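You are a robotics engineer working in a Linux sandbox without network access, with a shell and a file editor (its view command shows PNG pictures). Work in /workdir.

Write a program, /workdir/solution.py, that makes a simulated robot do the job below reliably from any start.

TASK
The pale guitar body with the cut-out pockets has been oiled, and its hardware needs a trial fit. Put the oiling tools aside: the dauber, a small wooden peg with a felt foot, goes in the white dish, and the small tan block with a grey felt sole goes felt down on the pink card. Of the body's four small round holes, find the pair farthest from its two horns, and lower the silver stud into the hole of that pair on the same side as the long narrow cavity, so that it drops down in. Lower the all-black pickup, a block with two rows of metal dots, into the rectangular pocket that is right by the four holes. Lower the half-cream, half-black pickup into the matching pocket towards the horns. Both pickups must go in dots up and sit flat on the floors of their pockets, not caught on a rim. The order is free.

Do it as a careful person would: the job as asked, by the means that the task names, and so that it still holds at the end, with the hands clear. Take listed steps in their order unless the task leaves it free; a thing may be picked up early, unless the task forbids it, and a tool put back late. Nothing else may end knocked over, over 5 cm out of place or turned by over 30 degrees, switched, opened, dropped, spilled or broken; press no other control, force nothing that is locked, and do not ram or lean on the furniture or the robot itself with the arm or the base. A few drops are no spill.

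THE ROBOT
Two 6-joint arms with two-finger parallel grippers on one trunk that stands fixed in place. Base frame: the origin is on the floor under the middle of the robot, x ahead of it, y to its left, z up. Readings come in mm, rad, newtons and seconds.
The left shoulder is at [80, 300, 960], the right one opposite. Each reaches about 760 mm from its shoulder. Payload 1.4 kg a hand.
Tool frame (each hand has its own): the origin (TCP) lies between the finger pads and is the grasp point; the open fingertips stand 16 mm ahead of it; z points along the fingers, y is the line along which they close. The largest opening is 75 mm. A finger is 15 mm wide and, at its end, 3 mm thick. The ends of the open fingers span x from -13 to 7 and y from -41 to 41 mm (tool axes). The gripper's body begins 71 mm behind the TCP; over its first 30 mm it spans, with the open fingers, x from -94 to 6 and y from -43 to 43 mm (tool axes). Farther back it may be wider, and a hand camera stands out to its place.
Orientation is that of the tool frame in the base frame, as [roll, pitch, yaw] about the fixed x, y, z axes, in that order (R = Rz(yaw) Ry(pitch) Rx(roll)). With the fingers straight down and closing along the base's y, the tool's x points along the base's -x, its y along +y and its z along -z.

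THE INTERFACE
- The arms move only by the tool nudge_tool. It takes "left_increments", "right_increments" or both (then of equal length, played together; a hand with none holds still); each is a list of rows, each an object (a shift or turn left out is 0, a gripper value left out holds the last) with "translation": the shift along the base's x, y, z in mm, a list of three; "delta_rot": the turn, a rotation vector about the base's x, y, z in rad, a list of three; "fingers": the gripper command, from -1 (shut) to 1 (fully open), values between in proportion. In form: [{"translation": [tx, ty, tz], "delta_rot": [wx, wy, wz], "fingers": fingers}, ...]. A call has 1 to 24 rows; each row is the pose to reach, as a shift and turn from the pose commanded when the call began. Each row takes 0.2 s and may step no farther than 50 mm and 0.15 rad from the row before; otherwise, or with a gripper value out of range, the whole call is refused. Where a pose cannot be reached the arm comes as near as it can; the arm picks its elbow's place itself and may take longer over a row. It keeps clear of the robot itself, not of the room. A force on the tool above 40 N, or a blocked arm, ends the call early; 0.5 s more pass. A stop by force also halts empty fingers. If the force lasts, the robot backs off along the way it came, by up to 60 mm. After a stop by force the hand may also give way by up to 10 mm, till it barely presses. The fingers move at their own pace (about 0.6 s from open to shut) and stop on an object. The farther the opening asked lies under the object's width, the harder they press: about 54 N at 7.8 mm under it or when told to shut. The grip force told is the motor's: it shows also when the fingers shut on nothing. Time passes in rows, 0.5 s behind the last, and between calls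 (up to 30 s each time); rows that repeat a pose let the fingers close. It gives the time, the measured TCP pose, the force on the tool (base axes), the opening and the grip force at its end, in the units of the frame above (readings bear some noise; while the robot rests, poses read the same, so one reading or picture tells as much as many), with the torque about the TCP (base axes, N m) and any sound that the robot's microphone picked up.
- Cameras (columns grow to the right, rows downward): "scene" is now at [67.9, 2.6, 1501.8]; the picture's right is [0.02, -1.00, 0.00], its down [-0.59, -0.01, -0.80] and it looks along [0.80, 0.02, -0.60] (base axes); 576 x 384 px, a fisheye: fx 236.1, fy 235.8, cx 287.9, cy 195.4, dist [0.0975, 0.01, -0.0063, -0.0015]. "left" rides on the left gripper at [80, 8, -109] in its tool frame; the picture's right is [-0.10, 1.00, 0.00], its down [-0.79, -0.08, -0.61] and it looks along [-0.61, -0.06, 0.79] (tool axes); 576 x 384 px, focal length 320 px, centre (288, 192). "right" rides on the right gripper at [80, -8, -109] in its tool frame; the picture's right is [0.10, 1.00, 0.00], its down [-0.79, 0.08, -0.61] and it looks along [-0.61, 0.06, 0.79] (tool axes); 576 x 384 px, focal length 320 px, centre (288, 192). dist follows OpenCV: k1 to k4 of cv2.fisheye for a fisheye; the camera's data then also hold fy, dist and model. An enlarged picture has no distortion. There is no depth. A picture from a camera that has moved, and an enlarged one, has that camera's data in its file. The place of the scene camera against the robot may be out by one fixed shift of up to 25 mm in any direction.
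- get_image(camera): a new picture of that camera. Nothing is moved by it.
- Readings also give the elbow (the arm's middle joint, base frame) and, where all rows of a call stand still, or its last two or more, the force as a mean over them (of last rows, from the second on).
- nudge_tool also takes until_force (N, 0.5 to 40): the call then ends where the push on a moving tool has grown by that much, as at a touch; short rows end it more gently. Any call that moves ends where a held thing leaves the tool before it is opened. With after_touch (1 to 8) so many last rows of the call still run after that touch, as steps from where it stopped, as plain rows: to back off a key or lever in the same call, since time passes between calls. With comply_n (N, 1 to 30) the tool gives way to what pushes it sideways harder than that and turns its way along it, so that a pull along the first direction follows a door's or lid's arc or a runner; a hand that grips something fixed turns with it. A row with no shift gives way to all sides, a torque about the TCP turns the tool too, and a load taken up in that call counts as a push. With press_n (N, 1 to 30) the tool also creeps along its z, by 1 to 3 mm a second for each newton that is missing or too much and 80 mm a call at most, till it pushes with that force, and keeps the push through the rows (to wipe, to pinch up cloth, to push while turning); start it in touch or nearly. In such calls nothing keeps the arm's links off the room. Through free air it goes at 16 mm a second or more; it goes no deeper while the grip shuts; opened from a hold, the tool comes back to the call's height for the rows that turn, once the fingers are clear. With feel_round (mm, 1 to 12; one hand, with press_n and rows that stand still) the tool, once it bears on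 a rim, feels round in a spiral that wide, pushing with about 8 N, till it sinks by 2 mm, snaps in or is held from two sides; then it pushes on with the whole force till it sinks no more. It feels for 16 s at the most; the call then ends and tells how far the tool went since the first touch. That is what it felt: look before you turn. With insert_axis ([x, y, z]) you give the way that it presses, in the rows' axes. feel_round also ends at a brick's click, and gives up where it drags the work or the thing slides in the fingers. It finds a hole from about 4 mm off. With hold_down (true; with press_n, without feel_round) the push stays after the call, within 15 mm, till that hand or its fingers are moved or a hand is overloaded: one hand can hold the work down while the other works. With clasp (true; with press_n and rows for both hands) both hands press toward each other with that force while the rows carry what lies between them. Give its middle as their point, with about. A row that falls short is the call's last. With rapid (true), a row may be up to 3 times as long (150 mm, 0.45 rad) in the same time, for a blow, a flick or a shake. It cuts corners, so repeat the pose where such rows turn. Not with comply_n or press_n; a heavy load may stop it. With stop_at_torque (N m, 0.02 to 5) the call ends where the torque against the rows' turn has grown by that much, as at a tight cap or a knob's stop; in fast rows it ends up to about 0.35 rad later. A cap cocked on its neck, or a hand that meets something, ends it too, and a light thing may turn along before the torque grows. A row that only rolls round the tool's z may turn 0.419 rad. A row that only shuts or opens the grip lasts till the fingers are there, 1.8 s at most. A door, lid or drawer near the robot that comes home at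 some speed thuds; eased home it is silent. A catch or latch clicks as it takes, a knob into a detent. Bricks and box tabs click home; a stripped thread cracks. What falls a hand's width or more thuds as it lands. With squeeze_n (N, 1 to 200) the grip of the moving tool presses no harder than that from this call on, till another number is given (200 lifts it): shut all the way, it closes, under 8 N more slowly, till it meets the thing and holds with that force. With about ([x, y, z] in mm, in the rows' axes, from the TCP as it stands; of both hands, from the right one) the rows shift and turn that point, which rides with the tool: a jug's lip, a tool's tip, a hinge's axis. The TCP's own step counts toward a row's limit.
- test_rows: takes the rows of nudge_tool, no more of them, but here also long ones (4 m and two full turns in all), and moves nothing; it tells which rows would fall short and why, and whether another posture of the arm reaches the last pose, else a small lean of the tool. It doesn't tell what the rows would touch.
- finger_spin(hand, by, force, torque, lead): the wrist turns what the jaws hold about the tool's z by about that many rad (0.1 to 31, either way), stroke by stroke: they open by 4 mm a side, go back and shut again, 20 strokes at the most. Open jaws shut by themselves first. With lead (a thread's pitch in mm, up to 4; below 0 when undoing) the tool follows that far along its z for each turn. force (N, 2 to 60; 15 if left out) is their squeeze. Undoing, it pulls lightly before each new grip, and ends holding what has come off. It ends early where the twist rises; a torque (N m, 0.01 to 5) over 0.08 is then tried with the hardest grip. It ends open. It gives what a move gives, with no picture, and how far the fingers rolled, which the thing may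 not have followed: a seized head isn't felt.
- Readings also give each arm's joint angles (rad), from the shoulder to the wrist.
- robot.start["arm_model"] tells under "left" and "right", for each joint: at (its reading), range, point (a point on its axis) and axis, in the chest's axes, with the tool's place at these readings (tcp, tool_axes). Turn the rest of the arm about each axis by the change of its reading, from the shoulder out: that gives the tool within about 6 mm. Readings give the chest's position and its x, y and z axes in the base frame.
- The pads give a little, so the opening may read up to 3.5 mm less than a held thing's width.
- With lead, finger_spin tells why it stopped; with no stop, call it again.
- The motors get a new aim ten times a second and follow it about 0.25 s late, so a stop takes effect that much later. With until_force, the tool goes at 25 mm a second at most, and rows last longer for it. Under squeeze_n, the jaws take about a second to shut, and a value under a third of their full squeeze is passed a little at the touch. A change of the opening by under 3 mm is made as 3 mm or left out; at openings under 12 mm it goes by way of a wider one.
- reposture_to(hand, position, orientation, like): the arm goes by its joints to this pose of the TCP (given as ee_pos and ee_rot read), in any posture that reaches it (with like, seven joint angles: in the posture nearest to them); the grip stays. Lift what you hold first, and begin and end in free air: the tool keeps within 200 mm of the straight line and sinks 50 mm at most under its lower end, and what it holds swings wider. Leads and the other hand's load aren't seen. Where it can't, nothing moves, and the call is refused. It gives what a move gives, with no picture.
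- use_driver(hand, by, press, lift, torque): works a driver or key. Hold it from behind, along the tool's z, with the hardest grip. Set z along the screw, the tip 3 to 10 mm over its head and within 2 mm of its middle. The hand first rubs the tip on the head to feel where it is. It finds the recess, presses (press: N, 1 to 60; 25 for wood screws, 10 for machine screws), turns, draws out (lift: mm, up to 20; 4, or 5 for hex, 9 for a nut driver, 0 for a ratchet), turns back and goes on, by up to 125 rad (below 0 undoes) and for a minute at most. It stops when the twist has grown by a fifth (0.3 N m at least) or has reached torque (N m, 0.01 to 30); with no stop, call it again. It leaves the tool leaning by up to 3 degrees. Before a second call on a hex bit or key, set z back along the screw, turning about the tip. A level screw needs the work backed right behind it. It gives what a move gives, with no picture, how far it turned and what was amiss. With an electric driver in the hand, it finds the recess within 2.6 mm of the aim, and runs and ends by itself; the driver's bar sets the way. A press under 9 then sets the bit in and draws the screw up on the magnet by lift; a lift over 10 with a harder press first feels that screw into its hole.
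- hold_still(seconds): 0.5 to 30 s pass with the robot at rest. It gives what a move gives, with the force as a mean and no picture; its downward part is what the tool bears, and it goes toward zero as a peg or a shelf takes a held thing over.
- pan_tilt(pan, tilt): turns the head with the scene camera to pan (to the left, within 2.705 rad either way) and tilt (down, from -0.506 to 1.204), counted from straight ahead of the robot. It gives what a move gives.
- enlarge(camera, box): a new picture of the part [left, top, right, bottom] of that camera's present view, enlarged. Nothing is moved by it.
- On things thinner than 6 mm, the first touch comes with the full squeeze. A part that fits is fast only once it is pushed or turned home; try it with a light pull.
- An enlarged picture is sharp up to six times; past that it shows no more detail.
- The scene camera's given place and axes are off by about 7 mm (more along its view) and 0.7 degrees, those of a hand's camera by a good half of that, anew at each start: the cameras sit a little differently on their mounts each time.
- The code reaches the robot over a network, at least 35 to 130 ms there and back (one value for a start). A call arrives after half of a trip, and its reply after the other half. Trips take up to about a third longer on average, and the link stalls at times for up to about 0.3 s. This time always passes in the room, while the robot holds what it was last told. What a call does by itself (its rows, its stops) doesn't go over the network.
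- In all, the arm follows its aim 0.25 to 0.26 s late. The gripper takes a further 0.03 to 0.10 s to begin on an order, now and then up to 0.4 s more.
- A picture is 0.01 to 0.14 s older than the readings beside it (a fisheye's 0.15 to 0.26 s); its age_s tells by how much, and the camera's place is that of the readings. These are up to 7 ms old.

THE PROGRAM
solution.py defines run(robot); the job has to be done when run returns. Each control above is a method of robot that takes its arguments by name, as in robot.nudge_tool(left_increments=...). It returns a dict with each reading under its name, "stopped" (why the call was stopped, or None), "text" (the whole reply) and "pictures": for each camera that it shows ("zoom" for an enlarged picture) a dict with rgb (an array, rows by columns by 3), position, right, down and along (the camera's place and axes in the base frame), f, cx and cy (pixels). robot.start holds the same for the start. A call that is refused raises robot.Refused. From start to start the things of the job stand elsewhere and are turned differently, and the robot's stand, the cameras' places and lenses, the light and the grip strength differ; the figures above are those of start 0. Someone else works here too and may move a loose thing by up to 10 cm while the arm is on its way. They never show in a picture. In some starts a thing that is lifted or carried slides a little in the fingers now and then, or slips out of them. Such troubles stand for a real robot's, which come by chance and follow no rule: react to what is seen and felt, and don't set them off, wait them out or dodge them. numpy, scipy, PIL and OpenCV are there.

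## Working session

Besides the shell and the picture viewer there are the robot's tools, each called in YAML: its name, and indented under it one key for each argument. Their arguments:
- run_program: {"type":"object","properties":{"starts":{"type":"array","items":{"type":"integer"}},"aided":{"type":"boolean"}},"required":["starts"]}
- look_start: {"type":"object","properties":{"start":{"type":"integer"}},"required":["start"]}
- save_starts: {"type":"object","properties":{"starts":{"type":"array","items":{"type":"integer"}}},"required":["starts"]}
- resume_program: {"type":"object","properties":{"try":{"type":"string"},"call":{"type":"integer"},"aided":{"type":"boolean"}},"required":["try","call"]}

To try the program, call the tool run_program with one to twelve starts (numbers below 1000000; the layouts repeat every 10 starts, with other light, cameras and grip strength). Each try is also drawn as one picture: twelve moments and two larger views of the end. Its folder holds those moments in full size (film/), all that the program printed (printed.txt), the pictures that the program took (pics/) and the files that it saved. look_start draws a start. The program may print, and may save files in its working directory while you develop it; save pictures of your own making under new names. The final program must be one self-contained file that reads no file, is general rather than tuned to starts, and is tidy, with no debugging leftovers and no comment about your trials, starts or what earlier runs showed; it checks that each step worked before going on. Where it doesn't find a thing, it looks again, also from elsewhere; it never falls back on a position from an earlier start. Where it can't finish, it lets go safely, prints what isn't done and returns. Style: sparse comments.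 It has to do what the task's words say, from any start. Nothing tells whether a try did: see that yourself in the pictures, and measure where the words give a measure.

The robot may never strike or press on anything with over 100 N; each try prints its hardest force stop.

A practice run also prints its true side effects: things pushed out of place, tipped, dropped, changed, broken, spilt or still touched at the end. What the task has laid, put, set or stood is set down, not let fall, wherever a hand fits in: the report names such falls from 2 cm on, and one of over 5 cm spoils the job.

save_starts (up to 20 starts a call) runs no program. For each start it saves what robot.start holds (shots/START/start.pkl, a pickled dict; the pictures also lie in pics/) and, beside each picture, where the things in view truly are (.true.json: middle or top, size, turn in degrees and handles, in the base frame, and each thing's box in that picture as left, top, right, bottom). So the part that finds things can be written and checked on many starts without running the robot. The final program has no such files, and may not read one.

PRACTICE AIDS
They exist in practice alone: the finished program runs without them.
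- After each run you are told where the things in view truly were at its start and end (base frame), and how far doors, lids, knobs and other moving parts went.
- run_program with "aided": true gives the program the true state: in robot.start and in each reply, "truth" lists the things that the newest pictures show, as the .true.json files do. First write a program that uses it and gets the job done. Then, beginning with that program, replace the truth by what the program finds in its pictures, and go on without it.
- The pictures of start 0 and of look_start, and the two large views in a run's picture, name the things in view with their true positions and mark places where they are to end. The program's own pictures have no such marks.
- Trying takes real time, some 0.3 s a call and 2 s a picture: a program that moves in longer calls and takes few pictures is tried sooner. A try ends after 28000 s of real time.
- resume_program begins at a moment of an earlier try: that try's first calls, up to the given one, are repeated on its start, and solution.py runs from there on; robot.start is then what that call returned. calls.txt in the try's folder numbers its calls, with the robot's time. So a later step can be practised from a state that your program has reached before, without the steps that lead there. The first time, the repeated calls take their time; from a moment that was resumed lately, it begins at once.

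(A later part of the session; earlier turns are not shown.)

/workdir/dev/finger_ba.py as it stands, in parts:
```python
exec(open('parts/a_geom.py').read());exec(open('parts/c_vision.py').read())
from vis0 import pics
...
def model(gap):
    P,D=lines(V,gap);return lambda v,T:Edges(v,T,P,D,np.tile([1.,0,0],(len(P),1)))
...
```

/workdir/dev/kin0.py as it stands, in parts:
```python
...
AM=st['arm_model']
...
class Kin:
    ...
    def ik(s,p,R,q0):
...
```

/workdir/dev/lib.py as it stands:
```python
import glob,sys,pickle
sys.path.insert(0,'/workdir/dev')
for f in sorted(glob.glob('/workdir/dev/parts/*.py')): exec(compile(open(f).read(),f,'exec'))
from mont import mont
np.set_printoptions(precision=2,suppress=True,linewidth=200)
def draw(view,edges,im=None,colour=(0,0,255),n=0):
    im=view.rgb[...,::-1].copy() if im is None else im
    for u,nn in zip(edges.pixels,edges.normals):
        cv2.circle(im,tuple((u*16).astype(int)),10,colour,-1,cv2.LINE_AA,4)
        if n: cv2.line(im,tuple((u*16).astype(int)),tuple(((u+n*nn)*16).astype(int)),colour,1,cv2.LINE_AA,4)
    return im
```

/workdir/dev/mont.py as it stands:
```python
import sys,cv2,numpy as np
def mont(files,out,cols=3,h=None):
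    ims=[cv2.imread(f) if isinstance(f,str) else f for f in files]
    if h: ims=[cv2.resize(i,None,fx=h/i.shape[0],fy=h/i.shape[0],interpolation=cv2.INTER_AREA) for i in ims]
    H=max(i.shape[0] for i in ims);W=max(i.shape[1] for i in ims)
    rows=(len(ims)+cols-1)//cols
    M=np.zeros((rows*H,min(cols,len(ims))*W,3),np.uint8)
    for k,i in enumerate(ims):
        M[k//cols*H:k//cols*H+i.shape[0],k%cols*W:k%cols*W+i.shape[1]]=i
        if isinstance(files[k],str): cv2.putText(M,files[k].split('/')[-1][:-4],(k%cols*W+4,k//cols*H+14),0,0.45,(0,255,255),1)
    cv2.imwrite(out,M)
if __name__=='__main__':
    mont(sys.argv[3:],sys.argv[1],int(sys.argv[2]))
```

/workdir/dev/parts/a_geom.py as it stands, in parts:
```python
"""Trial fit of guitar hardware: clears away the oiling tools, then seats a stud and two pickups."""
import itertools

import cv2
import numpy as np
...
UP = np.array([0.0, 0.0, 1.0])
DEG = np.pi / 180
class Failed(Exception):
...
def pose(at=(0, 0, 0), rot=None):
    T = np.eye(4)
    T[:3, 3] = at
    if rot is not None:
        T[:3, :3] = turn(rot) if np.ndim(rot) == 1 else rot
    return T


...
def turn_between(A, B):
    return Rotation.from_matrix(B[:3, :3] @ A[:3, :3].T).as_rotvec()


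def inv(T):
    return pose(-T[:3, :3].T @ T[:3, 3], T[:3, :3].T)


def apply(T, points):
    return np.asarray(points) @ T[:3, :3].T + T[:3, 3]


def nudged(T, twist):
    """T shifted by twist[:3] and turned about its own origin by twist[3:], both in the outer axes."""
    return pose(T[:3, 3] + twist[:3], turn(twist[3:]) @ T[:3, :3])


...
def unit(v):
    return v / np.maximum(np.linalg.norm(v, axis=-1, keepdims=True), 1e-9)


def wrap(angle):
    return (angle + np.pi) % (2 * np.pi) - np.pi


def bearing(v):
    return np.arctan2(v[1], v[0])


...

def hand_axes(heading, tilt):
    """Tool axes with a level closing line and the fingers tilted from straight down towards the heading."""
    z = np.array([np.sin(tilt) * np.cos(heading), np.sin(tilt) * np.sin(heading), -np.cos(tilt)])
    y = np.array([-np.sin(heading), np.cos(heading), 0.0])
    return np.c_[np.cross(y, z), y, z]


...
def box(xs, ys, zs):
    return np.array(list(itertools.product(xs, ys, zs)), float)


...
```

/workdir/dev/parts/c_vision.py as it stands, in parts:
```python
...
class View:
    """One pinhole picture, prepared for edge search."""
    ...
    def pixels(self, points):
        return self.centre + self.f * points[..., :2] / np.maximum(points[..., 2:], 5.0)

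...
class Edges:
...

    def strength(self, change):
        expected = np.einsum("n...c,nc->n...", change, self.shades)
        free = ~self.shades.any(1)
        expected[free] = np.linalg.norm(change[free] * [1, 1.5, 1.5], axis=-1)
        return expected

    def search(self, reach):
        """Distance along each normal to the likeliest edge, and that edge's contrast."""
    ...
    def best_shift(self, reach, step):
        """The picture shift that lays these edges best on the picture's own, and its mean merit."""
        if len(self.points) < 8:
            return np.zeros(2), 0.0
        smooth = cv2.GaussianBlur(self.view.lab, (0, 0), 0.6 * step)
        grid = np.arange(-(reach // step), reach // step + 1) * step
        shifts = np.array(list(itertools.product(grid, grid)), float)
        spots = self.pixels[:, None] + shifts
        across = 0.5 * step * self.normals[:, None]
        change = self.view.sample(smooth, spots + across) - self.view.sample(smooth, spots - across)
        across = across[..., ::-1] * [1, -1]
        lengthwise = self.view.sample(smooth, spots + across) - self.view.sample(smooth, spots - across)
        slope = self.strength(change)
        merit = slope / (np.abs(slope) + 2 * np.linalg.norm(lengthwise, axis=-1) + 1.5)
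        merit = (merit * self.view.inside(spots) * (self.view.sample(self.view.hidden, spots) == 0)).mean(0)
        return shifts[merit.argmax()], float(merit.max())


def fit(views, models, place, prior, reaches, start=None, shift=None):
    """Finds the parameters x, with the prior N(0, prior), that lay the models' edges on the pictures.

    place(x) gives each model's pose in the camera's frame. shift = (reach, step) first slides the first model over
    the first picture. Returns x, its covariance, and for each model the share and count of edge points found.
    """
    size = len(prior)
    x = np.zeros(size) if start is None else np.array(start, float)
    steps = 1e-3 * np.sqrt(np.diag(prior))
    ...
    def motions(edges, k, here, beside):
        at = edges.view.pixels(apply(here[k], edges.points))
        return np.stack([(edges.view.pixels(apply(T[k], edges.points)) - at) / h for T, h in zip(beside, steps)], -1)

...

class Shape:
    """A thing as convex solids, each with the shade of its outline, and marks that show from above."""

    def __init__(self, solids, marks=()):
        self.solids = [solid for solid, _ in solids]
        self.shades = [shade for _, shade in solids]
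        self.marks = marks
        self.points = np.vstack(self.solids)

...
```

View /workdir/m.png

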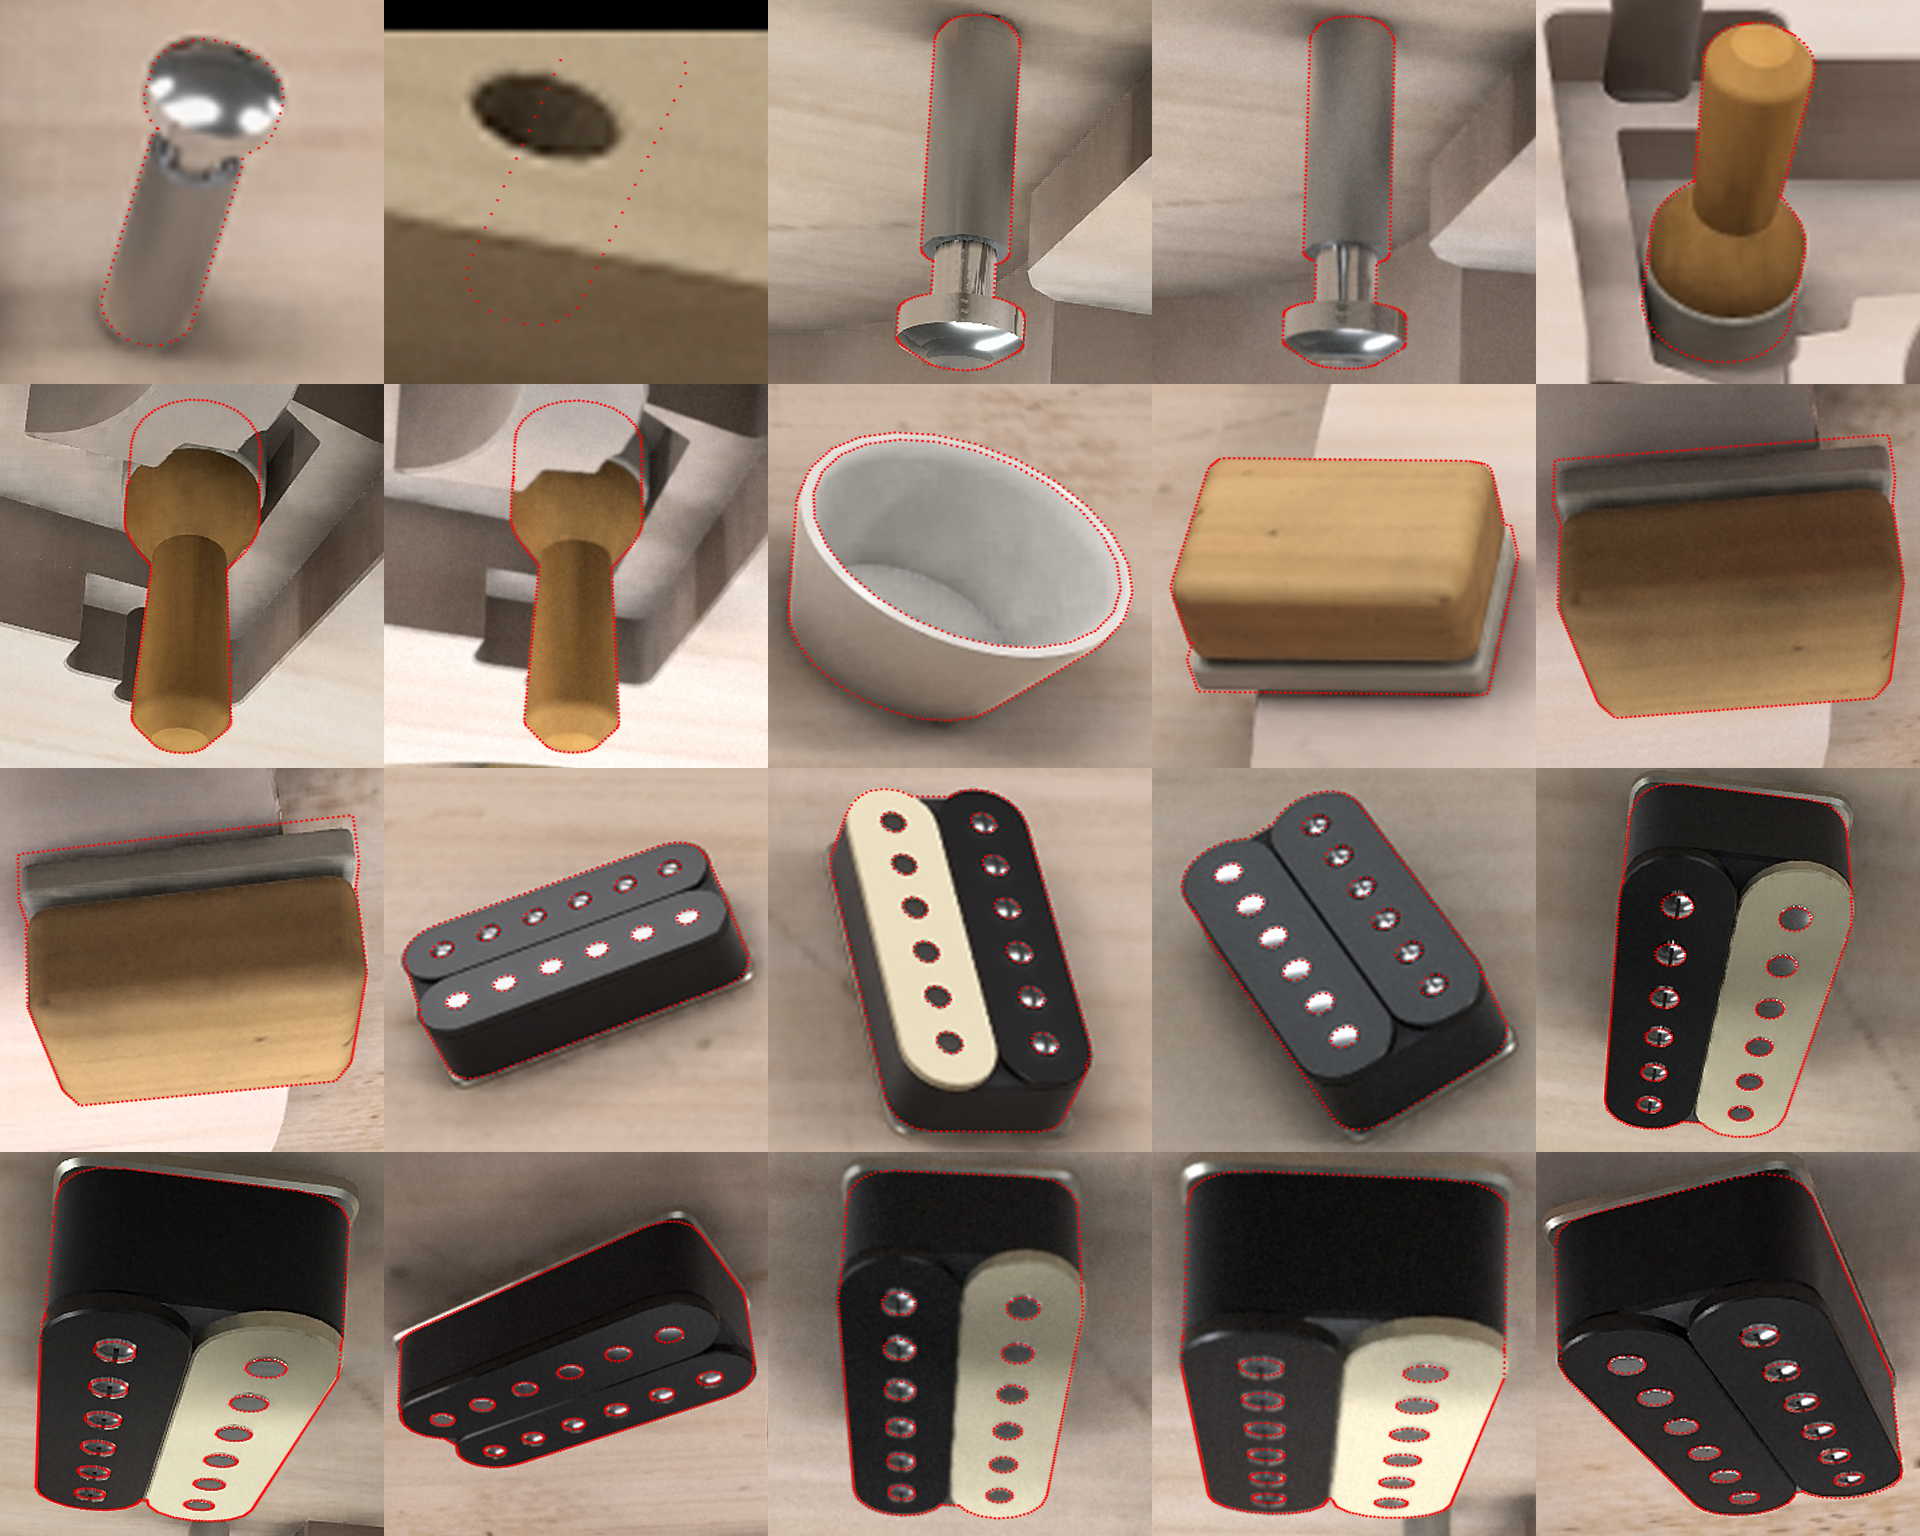

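```bash
cd /workdir/dev; python3 - <<'E'
import pickle,numpy as np
L=pickle.load(open('../runs/006_start8/log.pkl','rb'))
seen=set()
for l in L:
    key=(l['name'],l['k'].get('camera'))
    if l['name']=='enlarge': 
        p=l['r']['pictures']['zoom'];print(l['k'],p['rgb'].shape,p['f'],p['cx'],p['cy'])
    if key in seen: continue
    seen.add(key);print(key,list(l['r'].keys()));print(l['r']['text'][:300 if l['name']!='nudge_tool' else 900]);print()
E
cat ../runs/006_start8/calls.txt | head -12 | cut -c1-200
```

```text
('nudge_tool', None) ['stopped', 'text', 'time_s', 'left_ee_pos', 'left_ee_rot', 'left_contact_force', 'left_moment', 'left_finger_gap', 'left_gripper_force', 'left_joint angles', 'left_elbow', 'right_ee_pos', 'right_ee_rot', 'right_contact_force', 'right_moment', 'right_finger_gap', 'right_gripper_force', 'right_joint angles', 'right_elbow', "left joints allow a turn about the tool's z of", 'chest position', 'chest axes', 'head pan, tilt', 'truth', 'pictures']
time_s: 1.6
left_ee_pos: [294.8, 300.7, 991.6]
left_ee_rot: [-3.134, 0.0, -3.14]
left_contact_force: [-0.1, 0.3, -2.8]
left_moment: [0.0, -0.02, 0.0]
left_finger_gap: 74.9
left_gripper_force: 0.2
left_joint angles: [-0.007, 0.026, 0.0, 1.754, 1.361, 1.564, -0.003]
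left_elbow: [86.9, 299.9, 1223.9]
right_ee_pos: [306.6, -300.7, 884.6]
right_ee_rot: [3.136, 0.005, 3.14]
right_contact_force: [-0.2, 0.4, -0.3]
right_moment: [0.0, -0.01, 0.01]
right_finger_gap: 74.9
right_gripper_force: 0.1
right_joint angles: [-0.005, 0.138, 0.0, 2.065, 0.934, 1.566, -0.003]
right_elbow: [115.8, -300.0, 1222.0]
left joints allow a turn about the tool's z of: [2.094, -2.094]
chest position: [-0.0, 0.0, 960.1]
chest axes: [[1.0, 0.0, 0.0], [0.0, 1.0, 0.0], [0.0, 0.0, 1.0]]
head pan, tilt: [0.093, 0.527]

('pan_tilt', None) ['stopped', 'text', 'time_s', 'left_ee_pos', 'left_ee_rot', 'left_contact_force', 'left_moment', 'left_finger_gap', 'left_gripper_force', 'left_joint angles', 'left_elbow', 'right_ee_pos', 'right_ee_rot', 'right_contact_force', 'right_moment', 'right_finger_gap', 'right_gripper_force', 'right_joint angles', 'right_elbow', 'chest position', 'chest axes', 'head pan, tilt', 'truth', 'pictures']
time_s: 9.7
left_ee_pos: [299.0, 560.0, 1098.3]
left_ee_rot: [3.14, 0.597, -2.312]
left_contact_force: [-0.1, -0.7, 0.6]
left_moment: [-0.05, 0.06, -0.01]
left_finger_gap: 74.9
left_gripper_force: 0.0
left_joint angles: [-0.826, 0.007, 0.0, 1.407, 1.131, 1.576, 0.003]
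left_elbow: [75.0, 316.0, 1224.

('get_image', 'scene') ['stopped', 'text', 'taken', 'truth', 'pictures']
taken

{'camera': 'scene', 'box': [211, 124, 367, 280]} (576, 576, 3) 823.0 283.6 262.3
('enlarge', 'scene') ['stopped', 'text', '3.49 times; it has an f, cx and cy of its own', 'truth', 'pictures']
3.49 times; it has an f, cx and cy of its own

{'camera': 'scene', 'box': [276, 152, 372, 248]} (576, 576, 3) 1358.6 70.0 259.8
{'camera': 'scene', 'box': [206, 152, 302, 248]} (576, 576, 3) 1361.7 492.8 259.7
{'camera': 'scene', 'box': [151, 174, 215, 238]} (576, 576, 3) 1804.4 1145.6 198.7
{'camera': 'scene', 'box': [328, 199, 392, 263]} (576, 576, 3) 1916.7 -328.3 -20.9
('get_image', 'right') ['stopped', 'text', 'taken', 'truth', 'pictures']
taken

{'camera': 'right', 'box': [180, 105, 396, 249]} (384, 576, 3) 854.7 288.0 232.0
('enlarge', 'right') ['stopped', 'text', '2.67 times; it has an f, cx and cy of its own', 'truth', 'pictures']
2.67 times; it has an f, cx and cy of its own

{'camera': 'right', 'box': [180, 105, 396, 249]} (384, 576, 3) 854.7 288.0 232.0
{'camera': 'right', 'box': [180, 105, 396, 249]} (384, 576, 3) 854.7 288.0 232.0
{'camera': 'right', 'box': [180, 105, 396, 249]} (384, 576, 3) 854.7 288.0 232.0
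{'camera': 'right', 'box': [180, 105, 396, 249]} (384, 576, 3) 854.7 288.0 232.0
{'camera': 'right', 'box': [180, 105, 396, 249]} (384, 576, 3) 854.7 288.0 232.0
{'camera': 'right', 'box': [209, 92, 353, 188]} (384, 576, 3) 1282.0 316.0 400.0
{'camera': 'right', 'box': [160, 10, 420, 183]} (384, 576, 3) 710.0 283.6 403.6
{'camera': 'right', 'box': [156, 53, 416, 227]} (384, 576, 3) 707.3 292.4 306.8
{'camera': 'right', 'box': [176, 27, 396, 174]} (384, 576, 3) 837.2 293.2 431.0
{'camera': 'scene', 'box': [267, 112, 387, 232]} (576, 576, 3) 1059.8 96.8 403.3
{'camera': 'scene', 'box': [270, 140, 334, 204]} (576, 576, 3) 2080.1 159.9 499.1
('get_image', 'left') ['stopped', 'text', 'taken', 'truth', 'pictures']
taken

{'camera': 'left', 'box': [180, 105, 396, 249]} (384, 576, 3) 854.7 288.0 232.0
('enlarge', 'left') ['stopped', 'text', '2.67 times; it has an f, cx and cy of its own', 'truth', 'pictures']
2.67 times; it has an f, cx and cy of its own

{'camera': 'left', 'box': [180, 105, 396, 249]} (384, 576, 3) 854.7 288.0 232.0
{'camera': 'left', 'box': [180, 105, 396, 249]} (384, 576, 3) 854.7 288.0 232.0
{'camera': 'left', 'box': [180, 105, 396, 249]} (384, 576, 3) 854.7 288.0 232.0
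{'camera': 'left', 'box': [180, 105, 396, 249]} (384, 576, 3) 854.7 288.0 232.0
{'camera': 'left', 'box': [180, 105, 396, 249]} (384, 576, 3) 854.7 288.0 232.0
{'camera': 'left', 'box': [141, 0, 429, 192]} (384, 576, 3) 641.0 294.0 384.0
{'camera': 'left', 'box': [155, 26, 415, 200]} (384, 576, 3) 707.3 294.6 366.3
1 1.6 s nudge_tool
2 4.2 s nudge_tool
3 5.8 s nudge_tool
4 8.4 s nudge_tool
5 9.7 s pan_tilt
6 9.8 s get_image
7 9.8 s enlarge
8 9.9 s enlarge
9 10.1 s enlarge
10 10.2 s enlarge
11 10.2 s enlarge
12 12.9 s nudge_tool
```

```bash
cd /workdir/dev; python3 - <<'E'
s=open('parts/c_vision.py').read()
a=s.index('def fit(');b=s.index('class Shape')
new='''Fit = namedtuple("Fit", "x cov share hits")


def fit(views, model, place, prior, reaches, shift=None, start=None):
    """Finds the parameters x, with the prior N(0, prior), that lay a model's edges on pictures of one camera.

    place(x) is the model's pose in the camera's frame; shift = (reach, step) first slides it over the first picture.
    """
    x = np.zeros(len(prior)) if start is None else np.array(start, float)
    known = np.linalg.inv(prior)
    T = place(x)
    twists = np.array([twist_between(T, place(x + d)) / d.sum() for d in np.diag(1e-3 * np.sqrt(np.diag(prior)))]).T
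    if shift:
        edges = model(views[0], T)
        goal = edges.pixels + edges.best_shift(*shift)
        for _ in range(3 if len(goal) else 0):
            T = place(x)
            J = edges.motions(T).reshape(-1, 6) @ twists
            miss = (goal - views[0].pixels(apply(T, edges.points))).ravel()
            weight = 2.0 / len(goal)
            x = x + np.linalg.solve(known + weight * J.T @ J, weight * J.T @ miss - known @ x)
    for reach in reaches:
        T = place(x)
        A, b, hits, count = known.copy(), -known @ x, 0, 0
        for view in views:
            edges = model(view, T)
            if len(edges.points) < 3:
                continue
            miss, contrast = edges.search(reach)
            J = np.einsum("nij,ni->nj", edges.motions(T), edges.normals) @ twists
            trust = (contrast > 0.8) * np.minimum(contrast / 4, 1) / (1 + (3 * miss / reach) ** 2) ** 2
            # Neighbouring points share their errors, so many of them count no more than a few dozen.
            weight = trust / (0.15 * reach ** 2) * min(1, 60 / len(miss))
            A += J.T @ (J * weight[:, None])
            b += J.T @ (weight * miss)
            hits += int(((contrast > 1.2) & (np.abs(miss) < max(1.3, view.f / 800))).sum())
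            count += len(miss)
        x = x + np.linalg.solve(A, b)
    return Fit(x, np.linalg.inv(A), hits / max(count, 1), hits)


'''
s=s[:a]+new+s[b:]
s=s.replace('''    def strength(self, change):''','''    def motions(self, T):
        """How each point's pixel moves with a twist of the model in the camera's axes."""
        seen = apply(T, self.points)
        shift = np.zeros((len(seen), 2, 3))
        shift[:, 0, 0] = shift[:, 1, 1] = 1
        shift[:, :, 2] = -seen[:, :2] / seen[:, 2:]
        shift *= self.view.f / seen[:, 2, None, None]
        return np.dstack([shift, np.cross((seen - T[:3, 3])[:, None], shift)])

    def strength(self, change):''')
s=s.replace('''own, and its mean merit."""
        if len(self.points) < 8:
            return np.zeros(2), 0.0''','''own."""
        if len(self.points) < 8:
            return np.zeros(2)''')
s=s.replace("return shifts[merit.argmax()], float(merit.max())","return shifts[merit.argmax()]")
open('parts/c_vision.py','w').write(s)
s=open('parts/a_geom.py').read()
s=s.replace("import itertools\n","import itertools\nfrom collections import namedtuple\n")
s=s.replace("return Rotation.from_matrix(B[:3, :3] @ A[:3, :3].T).as_rotvec()","return Rotation.from_matrix(B[:3, :3] @ A[:3, :3].T).as_rotvec()")
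s=s.replace('''def hand_axes(''','''def spread(*sigmas):
    return np.diag(np.square(np.hstack(sigmas)))


def hand_axes(''')
open('parts/a_geom.py','w').write(s)
E
cat > parts/e_arm.py <<'E'


# ---------------------------------------------------------------- the arms

def finger_edges(gap):
    points, directions = [], []
    for side in (1, -1):
        line = FINGER * [1, side, 1] + [0, side * gap / 2, 0]
        for a, b, count in zip(line, line[1:], (12, 12, 2, 5, 12)):
            points.append(np.linspace(a + 0.15 * (b - a), b - 0.15 * (b - a), count))
            directions.append(np.tile(-side * unit(b - a), (count, 1)))
    points = np.vstack(points)
    return points, np.vstack(directions), np.tile(LIGHTER, (len(points), 1)).astype(float)


def hand_solids(gap):
    """The fingers and the gripper's body as convex solids in the tool's frame."""
    tip = np.vstack([FINGER[1:], [[-6, 2.8, 15.6], [-27, 6, -12], [6, 0, -12]]])
    root = np.vstack([FINGER[[0, 1, 5]], [[6, 0, -12], [6, 0, -71], [6, 25, -71], [-60, 0, -71], [-60, 25, -71]]])
    fingers = [part * [1, side, 1] + [0, side * gap / 2, 0] for side in (1, -1) for part in (tip, root)]
    return fingers + [box((-94, 6), (-43, 43), (-101, -71))]


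class Arm:
    """One arm. The world's frame is the one the head camera sees; the arm learns how its readings differ from it."""

    UPPER, FORE, WRIST = 264.0, 252.2, 74.0
    WRIST_CENTRE = np.array([-43.6, 0, -166.5])
    # Errors: the base's twist, joints two to five, droop with reach, the tool's twist, and a twist that holds nearby.
    PRIOR = spread([15, 15, 4], np.array([0.3, 0.3, 1.0]) * DEG, np.array([0.4, 0.5, 0.8, 0.8, 0.2]) * DEG,
                   [4] * 3, [3 * DEG] * 3, [2] * 3, [0.3 * DEG] * 3)

    def __init__(self, robot, side):
        self.robot, self.side, self.state = robot, side, robot.start
        self.sign = 1 if side == "left" else -1
        self.shoulder = np.array([60.0, 300.0 * self.sign, 960.0])
        self.told_mount = self.mount = inv(self.reading) @ View(robot.start["pictures"][side]).told
        self.error, self.cov = np.zeros(len(self.PRIOR)), self.PRIOR.copy()
        self.last_look = self.reading
        self.calibrated = False
        self.held = self.hold = None

    @property
    def reading(self):
        axes = Rotation.from_euler("xyz", self.state[self.side + "_ee_rot"]).as_matrix()
        return pose(self.state[self.side + "_ee_pos"], axes)

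    @property
    def gap(self):
        return self.state[self.side + "_finger_gap"]

    @property
    def tool(self):
        return self.corrected(self.reading)

    def azimuth(self, point):
        return bearing(point[:2] - self.shoulder[:2])

    def posture(self, reading):
        """Places and axes of joints two to five, and how much room the tightest joint has left (rad)."""
        centre = apply(reading, self.WRIST_CENTRE)
        azimuth = self.azimuth(centre)
        out, across = np.array([np.cos(azimuth), np.sin(azimuth), 0]), np.array([-np.sin(azimuth), np.cos(azimuth), 0])
        fingers = reading[:3, 2]
        link = unit(fingers - (fingers @ across) * across)
        shoulder, wrist = self.shoulder + 20 * out, centre - self.WRIST * link
        span = np.linalg.norm(wrist - shoulder)
        straight = (span ** 2 - self.UPPER ** 2 - self.FORE ** 2) / (2 * self.UPPER * self.FORE)
        bend = np.arccos(np.clip(straight, -1, 1))
        upper = np.arctan2((wrist - shoulder) @ out, wrist[2] - shoulder[2]) - bend * self.FORE / (self.UPPER + self.FORE)
        elbow = shoulder + self.UPPER * (np.sin(upper) * out + np.cos(upper) * UP)
        pitch = wrap(np.arctan2(link @ out, link[2]) - upper - bend) - 0.24
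        hinge = np.cross(across, link)
        roll = np.arctan2(hinge @ reading[:3, 1], hinge @ reading[:3, 0])
        room = min(bend - 0.25 - 5 * max(straight - 1, 0), 2.7 - bend, 4 * (1.51 - abs(pitch)), 2.0 - abs(roll),
                   1.35 - abs(np.arcsin(fingers @ across)), 2 * (upper + 0.6))
        return [(shoulder, across), (elbow, across), (wrist, across), (centre, hinge)], room

    def nearness(self, reading):
        twist = twist_between(self.last_look, reading)
        return np.exp(-(np.linalg.norm(twist[:3]) + 150 * np.linalg.norm(twist[3:])) / 250)

    def corrector(self, reading):
        """The tool's pose in the world at this reading, as a function of the errors."""
        at = reading[:3, 3]
        screws = [np.r_[np.cross(axis, at - point), axis] for point, axis in self.posture(reading)[0]]
        screws = np.array(screws + [screws[0] * (np.linalg.norm((at - self.shoulder)[:2]) - 500) / 100])
        near = self.nearness(reading)

        def corrected(error):
            base = nudged(pose(self.shoulder), error[:6]) @ pose(-self.shoulder)
            return base @ nudged(reading, error[6:11] @ screws + near * error[17:]) @ pose(error[11:14], error[14:17])
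        return corrected

    def corrected(self, reading):
        return self.corrector(reading)(self.error)

    def reading_for(self, T):
        reading = T
        for _ in range(3):
            reading = reading @ inv(self.corrected(reading)) @ T
        return reading

    def send(self, poses, gap=None, **options):
        """Plays readings to be reached, as steps from the present reading, so the arm's steady lag cancels."""
        start = self.reading
        rows = [{"translation": t[:3].tolist(), "delta_rot": t[3:].tolist()}
                for t in (twist_between(start, T) for T in poses)]
        for row in rows if gap is not None else ():
            row["fingers"] = float(np.clip(gap / 37.5 - 1, -1, 1))
        self.state = self.robot.nudge_tool(**{self.side + "_increments": rows}, **options)
        if self.state["stopped"] and not options:
            raise Failed(f"the {self.side} arm was stopped: {self.state['stopped']}")

    def path(self, start, goal, step):
        """Readings between two, along an arc round the shoulder."""
        swing = wrap(self.azimuth(goal[:3, 3]) - self.azimuth(start[:3, 3]))

        def swung(T, angle):
            return pose(self.shoulder, angle * UP) @ pose(-self.shoulder) @ T
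        twist = twist_between(start, swung(goal, -swing))
        radius = max(np.linalg.norm(T[:2, 3] - self.shoulder[:2]) for T in (start, goal))
        length = np.hypot(np.linalg.norm(twist[:3]), radius * swing)
        count = int(max(length / step, (np.linalg.norm(twist[3:]) + abs(swing)) / 0.11)) + 1
        return [swung(nudged(start, s * twist), s * swing) for s in np.arange(1, count + 1) / count]

    def travel(self, *goals, step=35, gap=None):
        poses = [self.reading]
        for goal in goals:
            poses += self.path(poses[-1], goal, step)
        for first in range(1, len(poses), 24):
            shift = twist_between(poses[first - 1], self.reading)
            self.send([nudged(T, shift) for T in poses[first:first + 24]], gap)

    def move(self, *goals, **options):
        self.travel(*map(self.reading_for, goals), **options)

    def settle(self, goal, across=1.0, height=1.5, angle=0.8 * DEG, tries=5):
        for _ in range(tries):
            miss = twist_between(self.tool, goal)
            if np.linalg.norm(miss[:2]) < across and abs(miss[2]) < height and np.linalg.norm(miss[3:]) < angle:
                return True
            self.move(nudged(self.tool, 0.8 * miss), step=8)
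        return False

    def set_gap(self, gap):
        self.send([self.reading] * 2, gap)

    def park(self):
        self.travel(pose((300, 560 * self.sign, 1100), hand_axes(48 * DEG * self.sign, 35 * DEG)), step=40)
E
cat > ../solution.py <<'E'
import sys; sys.path.insert(0,'/workdir/dev')
from lib import *
def run(robot):
    arms=[Arm(robot,s) for s in ('left','right')]
    for a in arms:
        a.travel(pose(a.reading[:3,3]+[-15,0,110],a.reading[:3,:3]));a.park()
        print(a.reading[:3,3],a.posture(a.reading)[1])
    robot.pan_tilt(pan=0,tilt=0.8)
    p=robot.get_image(camera='scene')['pictures']['scene']
    for u in (-0.66,-0.22,0.22,0.66):
        px=cv2.fisheye.distortPoints(np.array([[[u,0.08]]]),np.array([[p['f'],0,p['cx']],[0,p['fy'],p['cy']],[0,0,1]]),np.array(p['dist']))[0,0]
        h=288*p['f']/900
        robot.enlarge(camera='scene',box=[int(v) for v in np.r_[px-h,px+h]])
E
python3 - <<'E'
from lib import *
import kin0
class R: start=pickle.load(open('../shots/0/start.pkl','rb'))
a=Arm(R,'right');K=kin0.Kin(kin0.AM['right'])
for p,psi,th in (((560,20,1030),32,46),((500,-300,950),0,20),((450,-100,950),-30,30),((400,-300,1100),0,15)):
    T=pose(p,hand_axes(psi*DEG,th*DEG));q,ok=K.ik(T[:3,3],T[:3,:3],K.at);print(q,ok,a.posture(T)[1],a.posture(T)[0][1][0])
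print(a.posture(a.reading))
E
```

```text
[0.57 0.84 0.6  0.9  1.58 0.01] True 0.11367502663435525 [ 241.61 -183.28 1136.99]
[-0.    0.5   1.31  0.98  1.57 -0.  ] True 0.8242029757104175 [ 206.21 -300.   1191.88]
[0.57 0.49 1.34 1.05 2.03 1.03] True 0.8531314518901927 [ 181.37 -222.89 1193.18]
[-0.    0.34  0.91  1.54  1.57 -0.  ] False -0.4793941058684652 [ 166.19 -300.   1209.54]
([(array([  80.  , -300.07,  960.  ]), array([0., 1., 0.])), (array([ 197.75, -300.48, 1196.29]), array([0., 1., 0.])), (array([ 440.76, -301.33, 1125.84]), array([0., 1., 0.])), (array([ 440.83, -301.33, 1051.84]), array([-1.,  0., -0.]))], np.float64(1.13691625317879))
```

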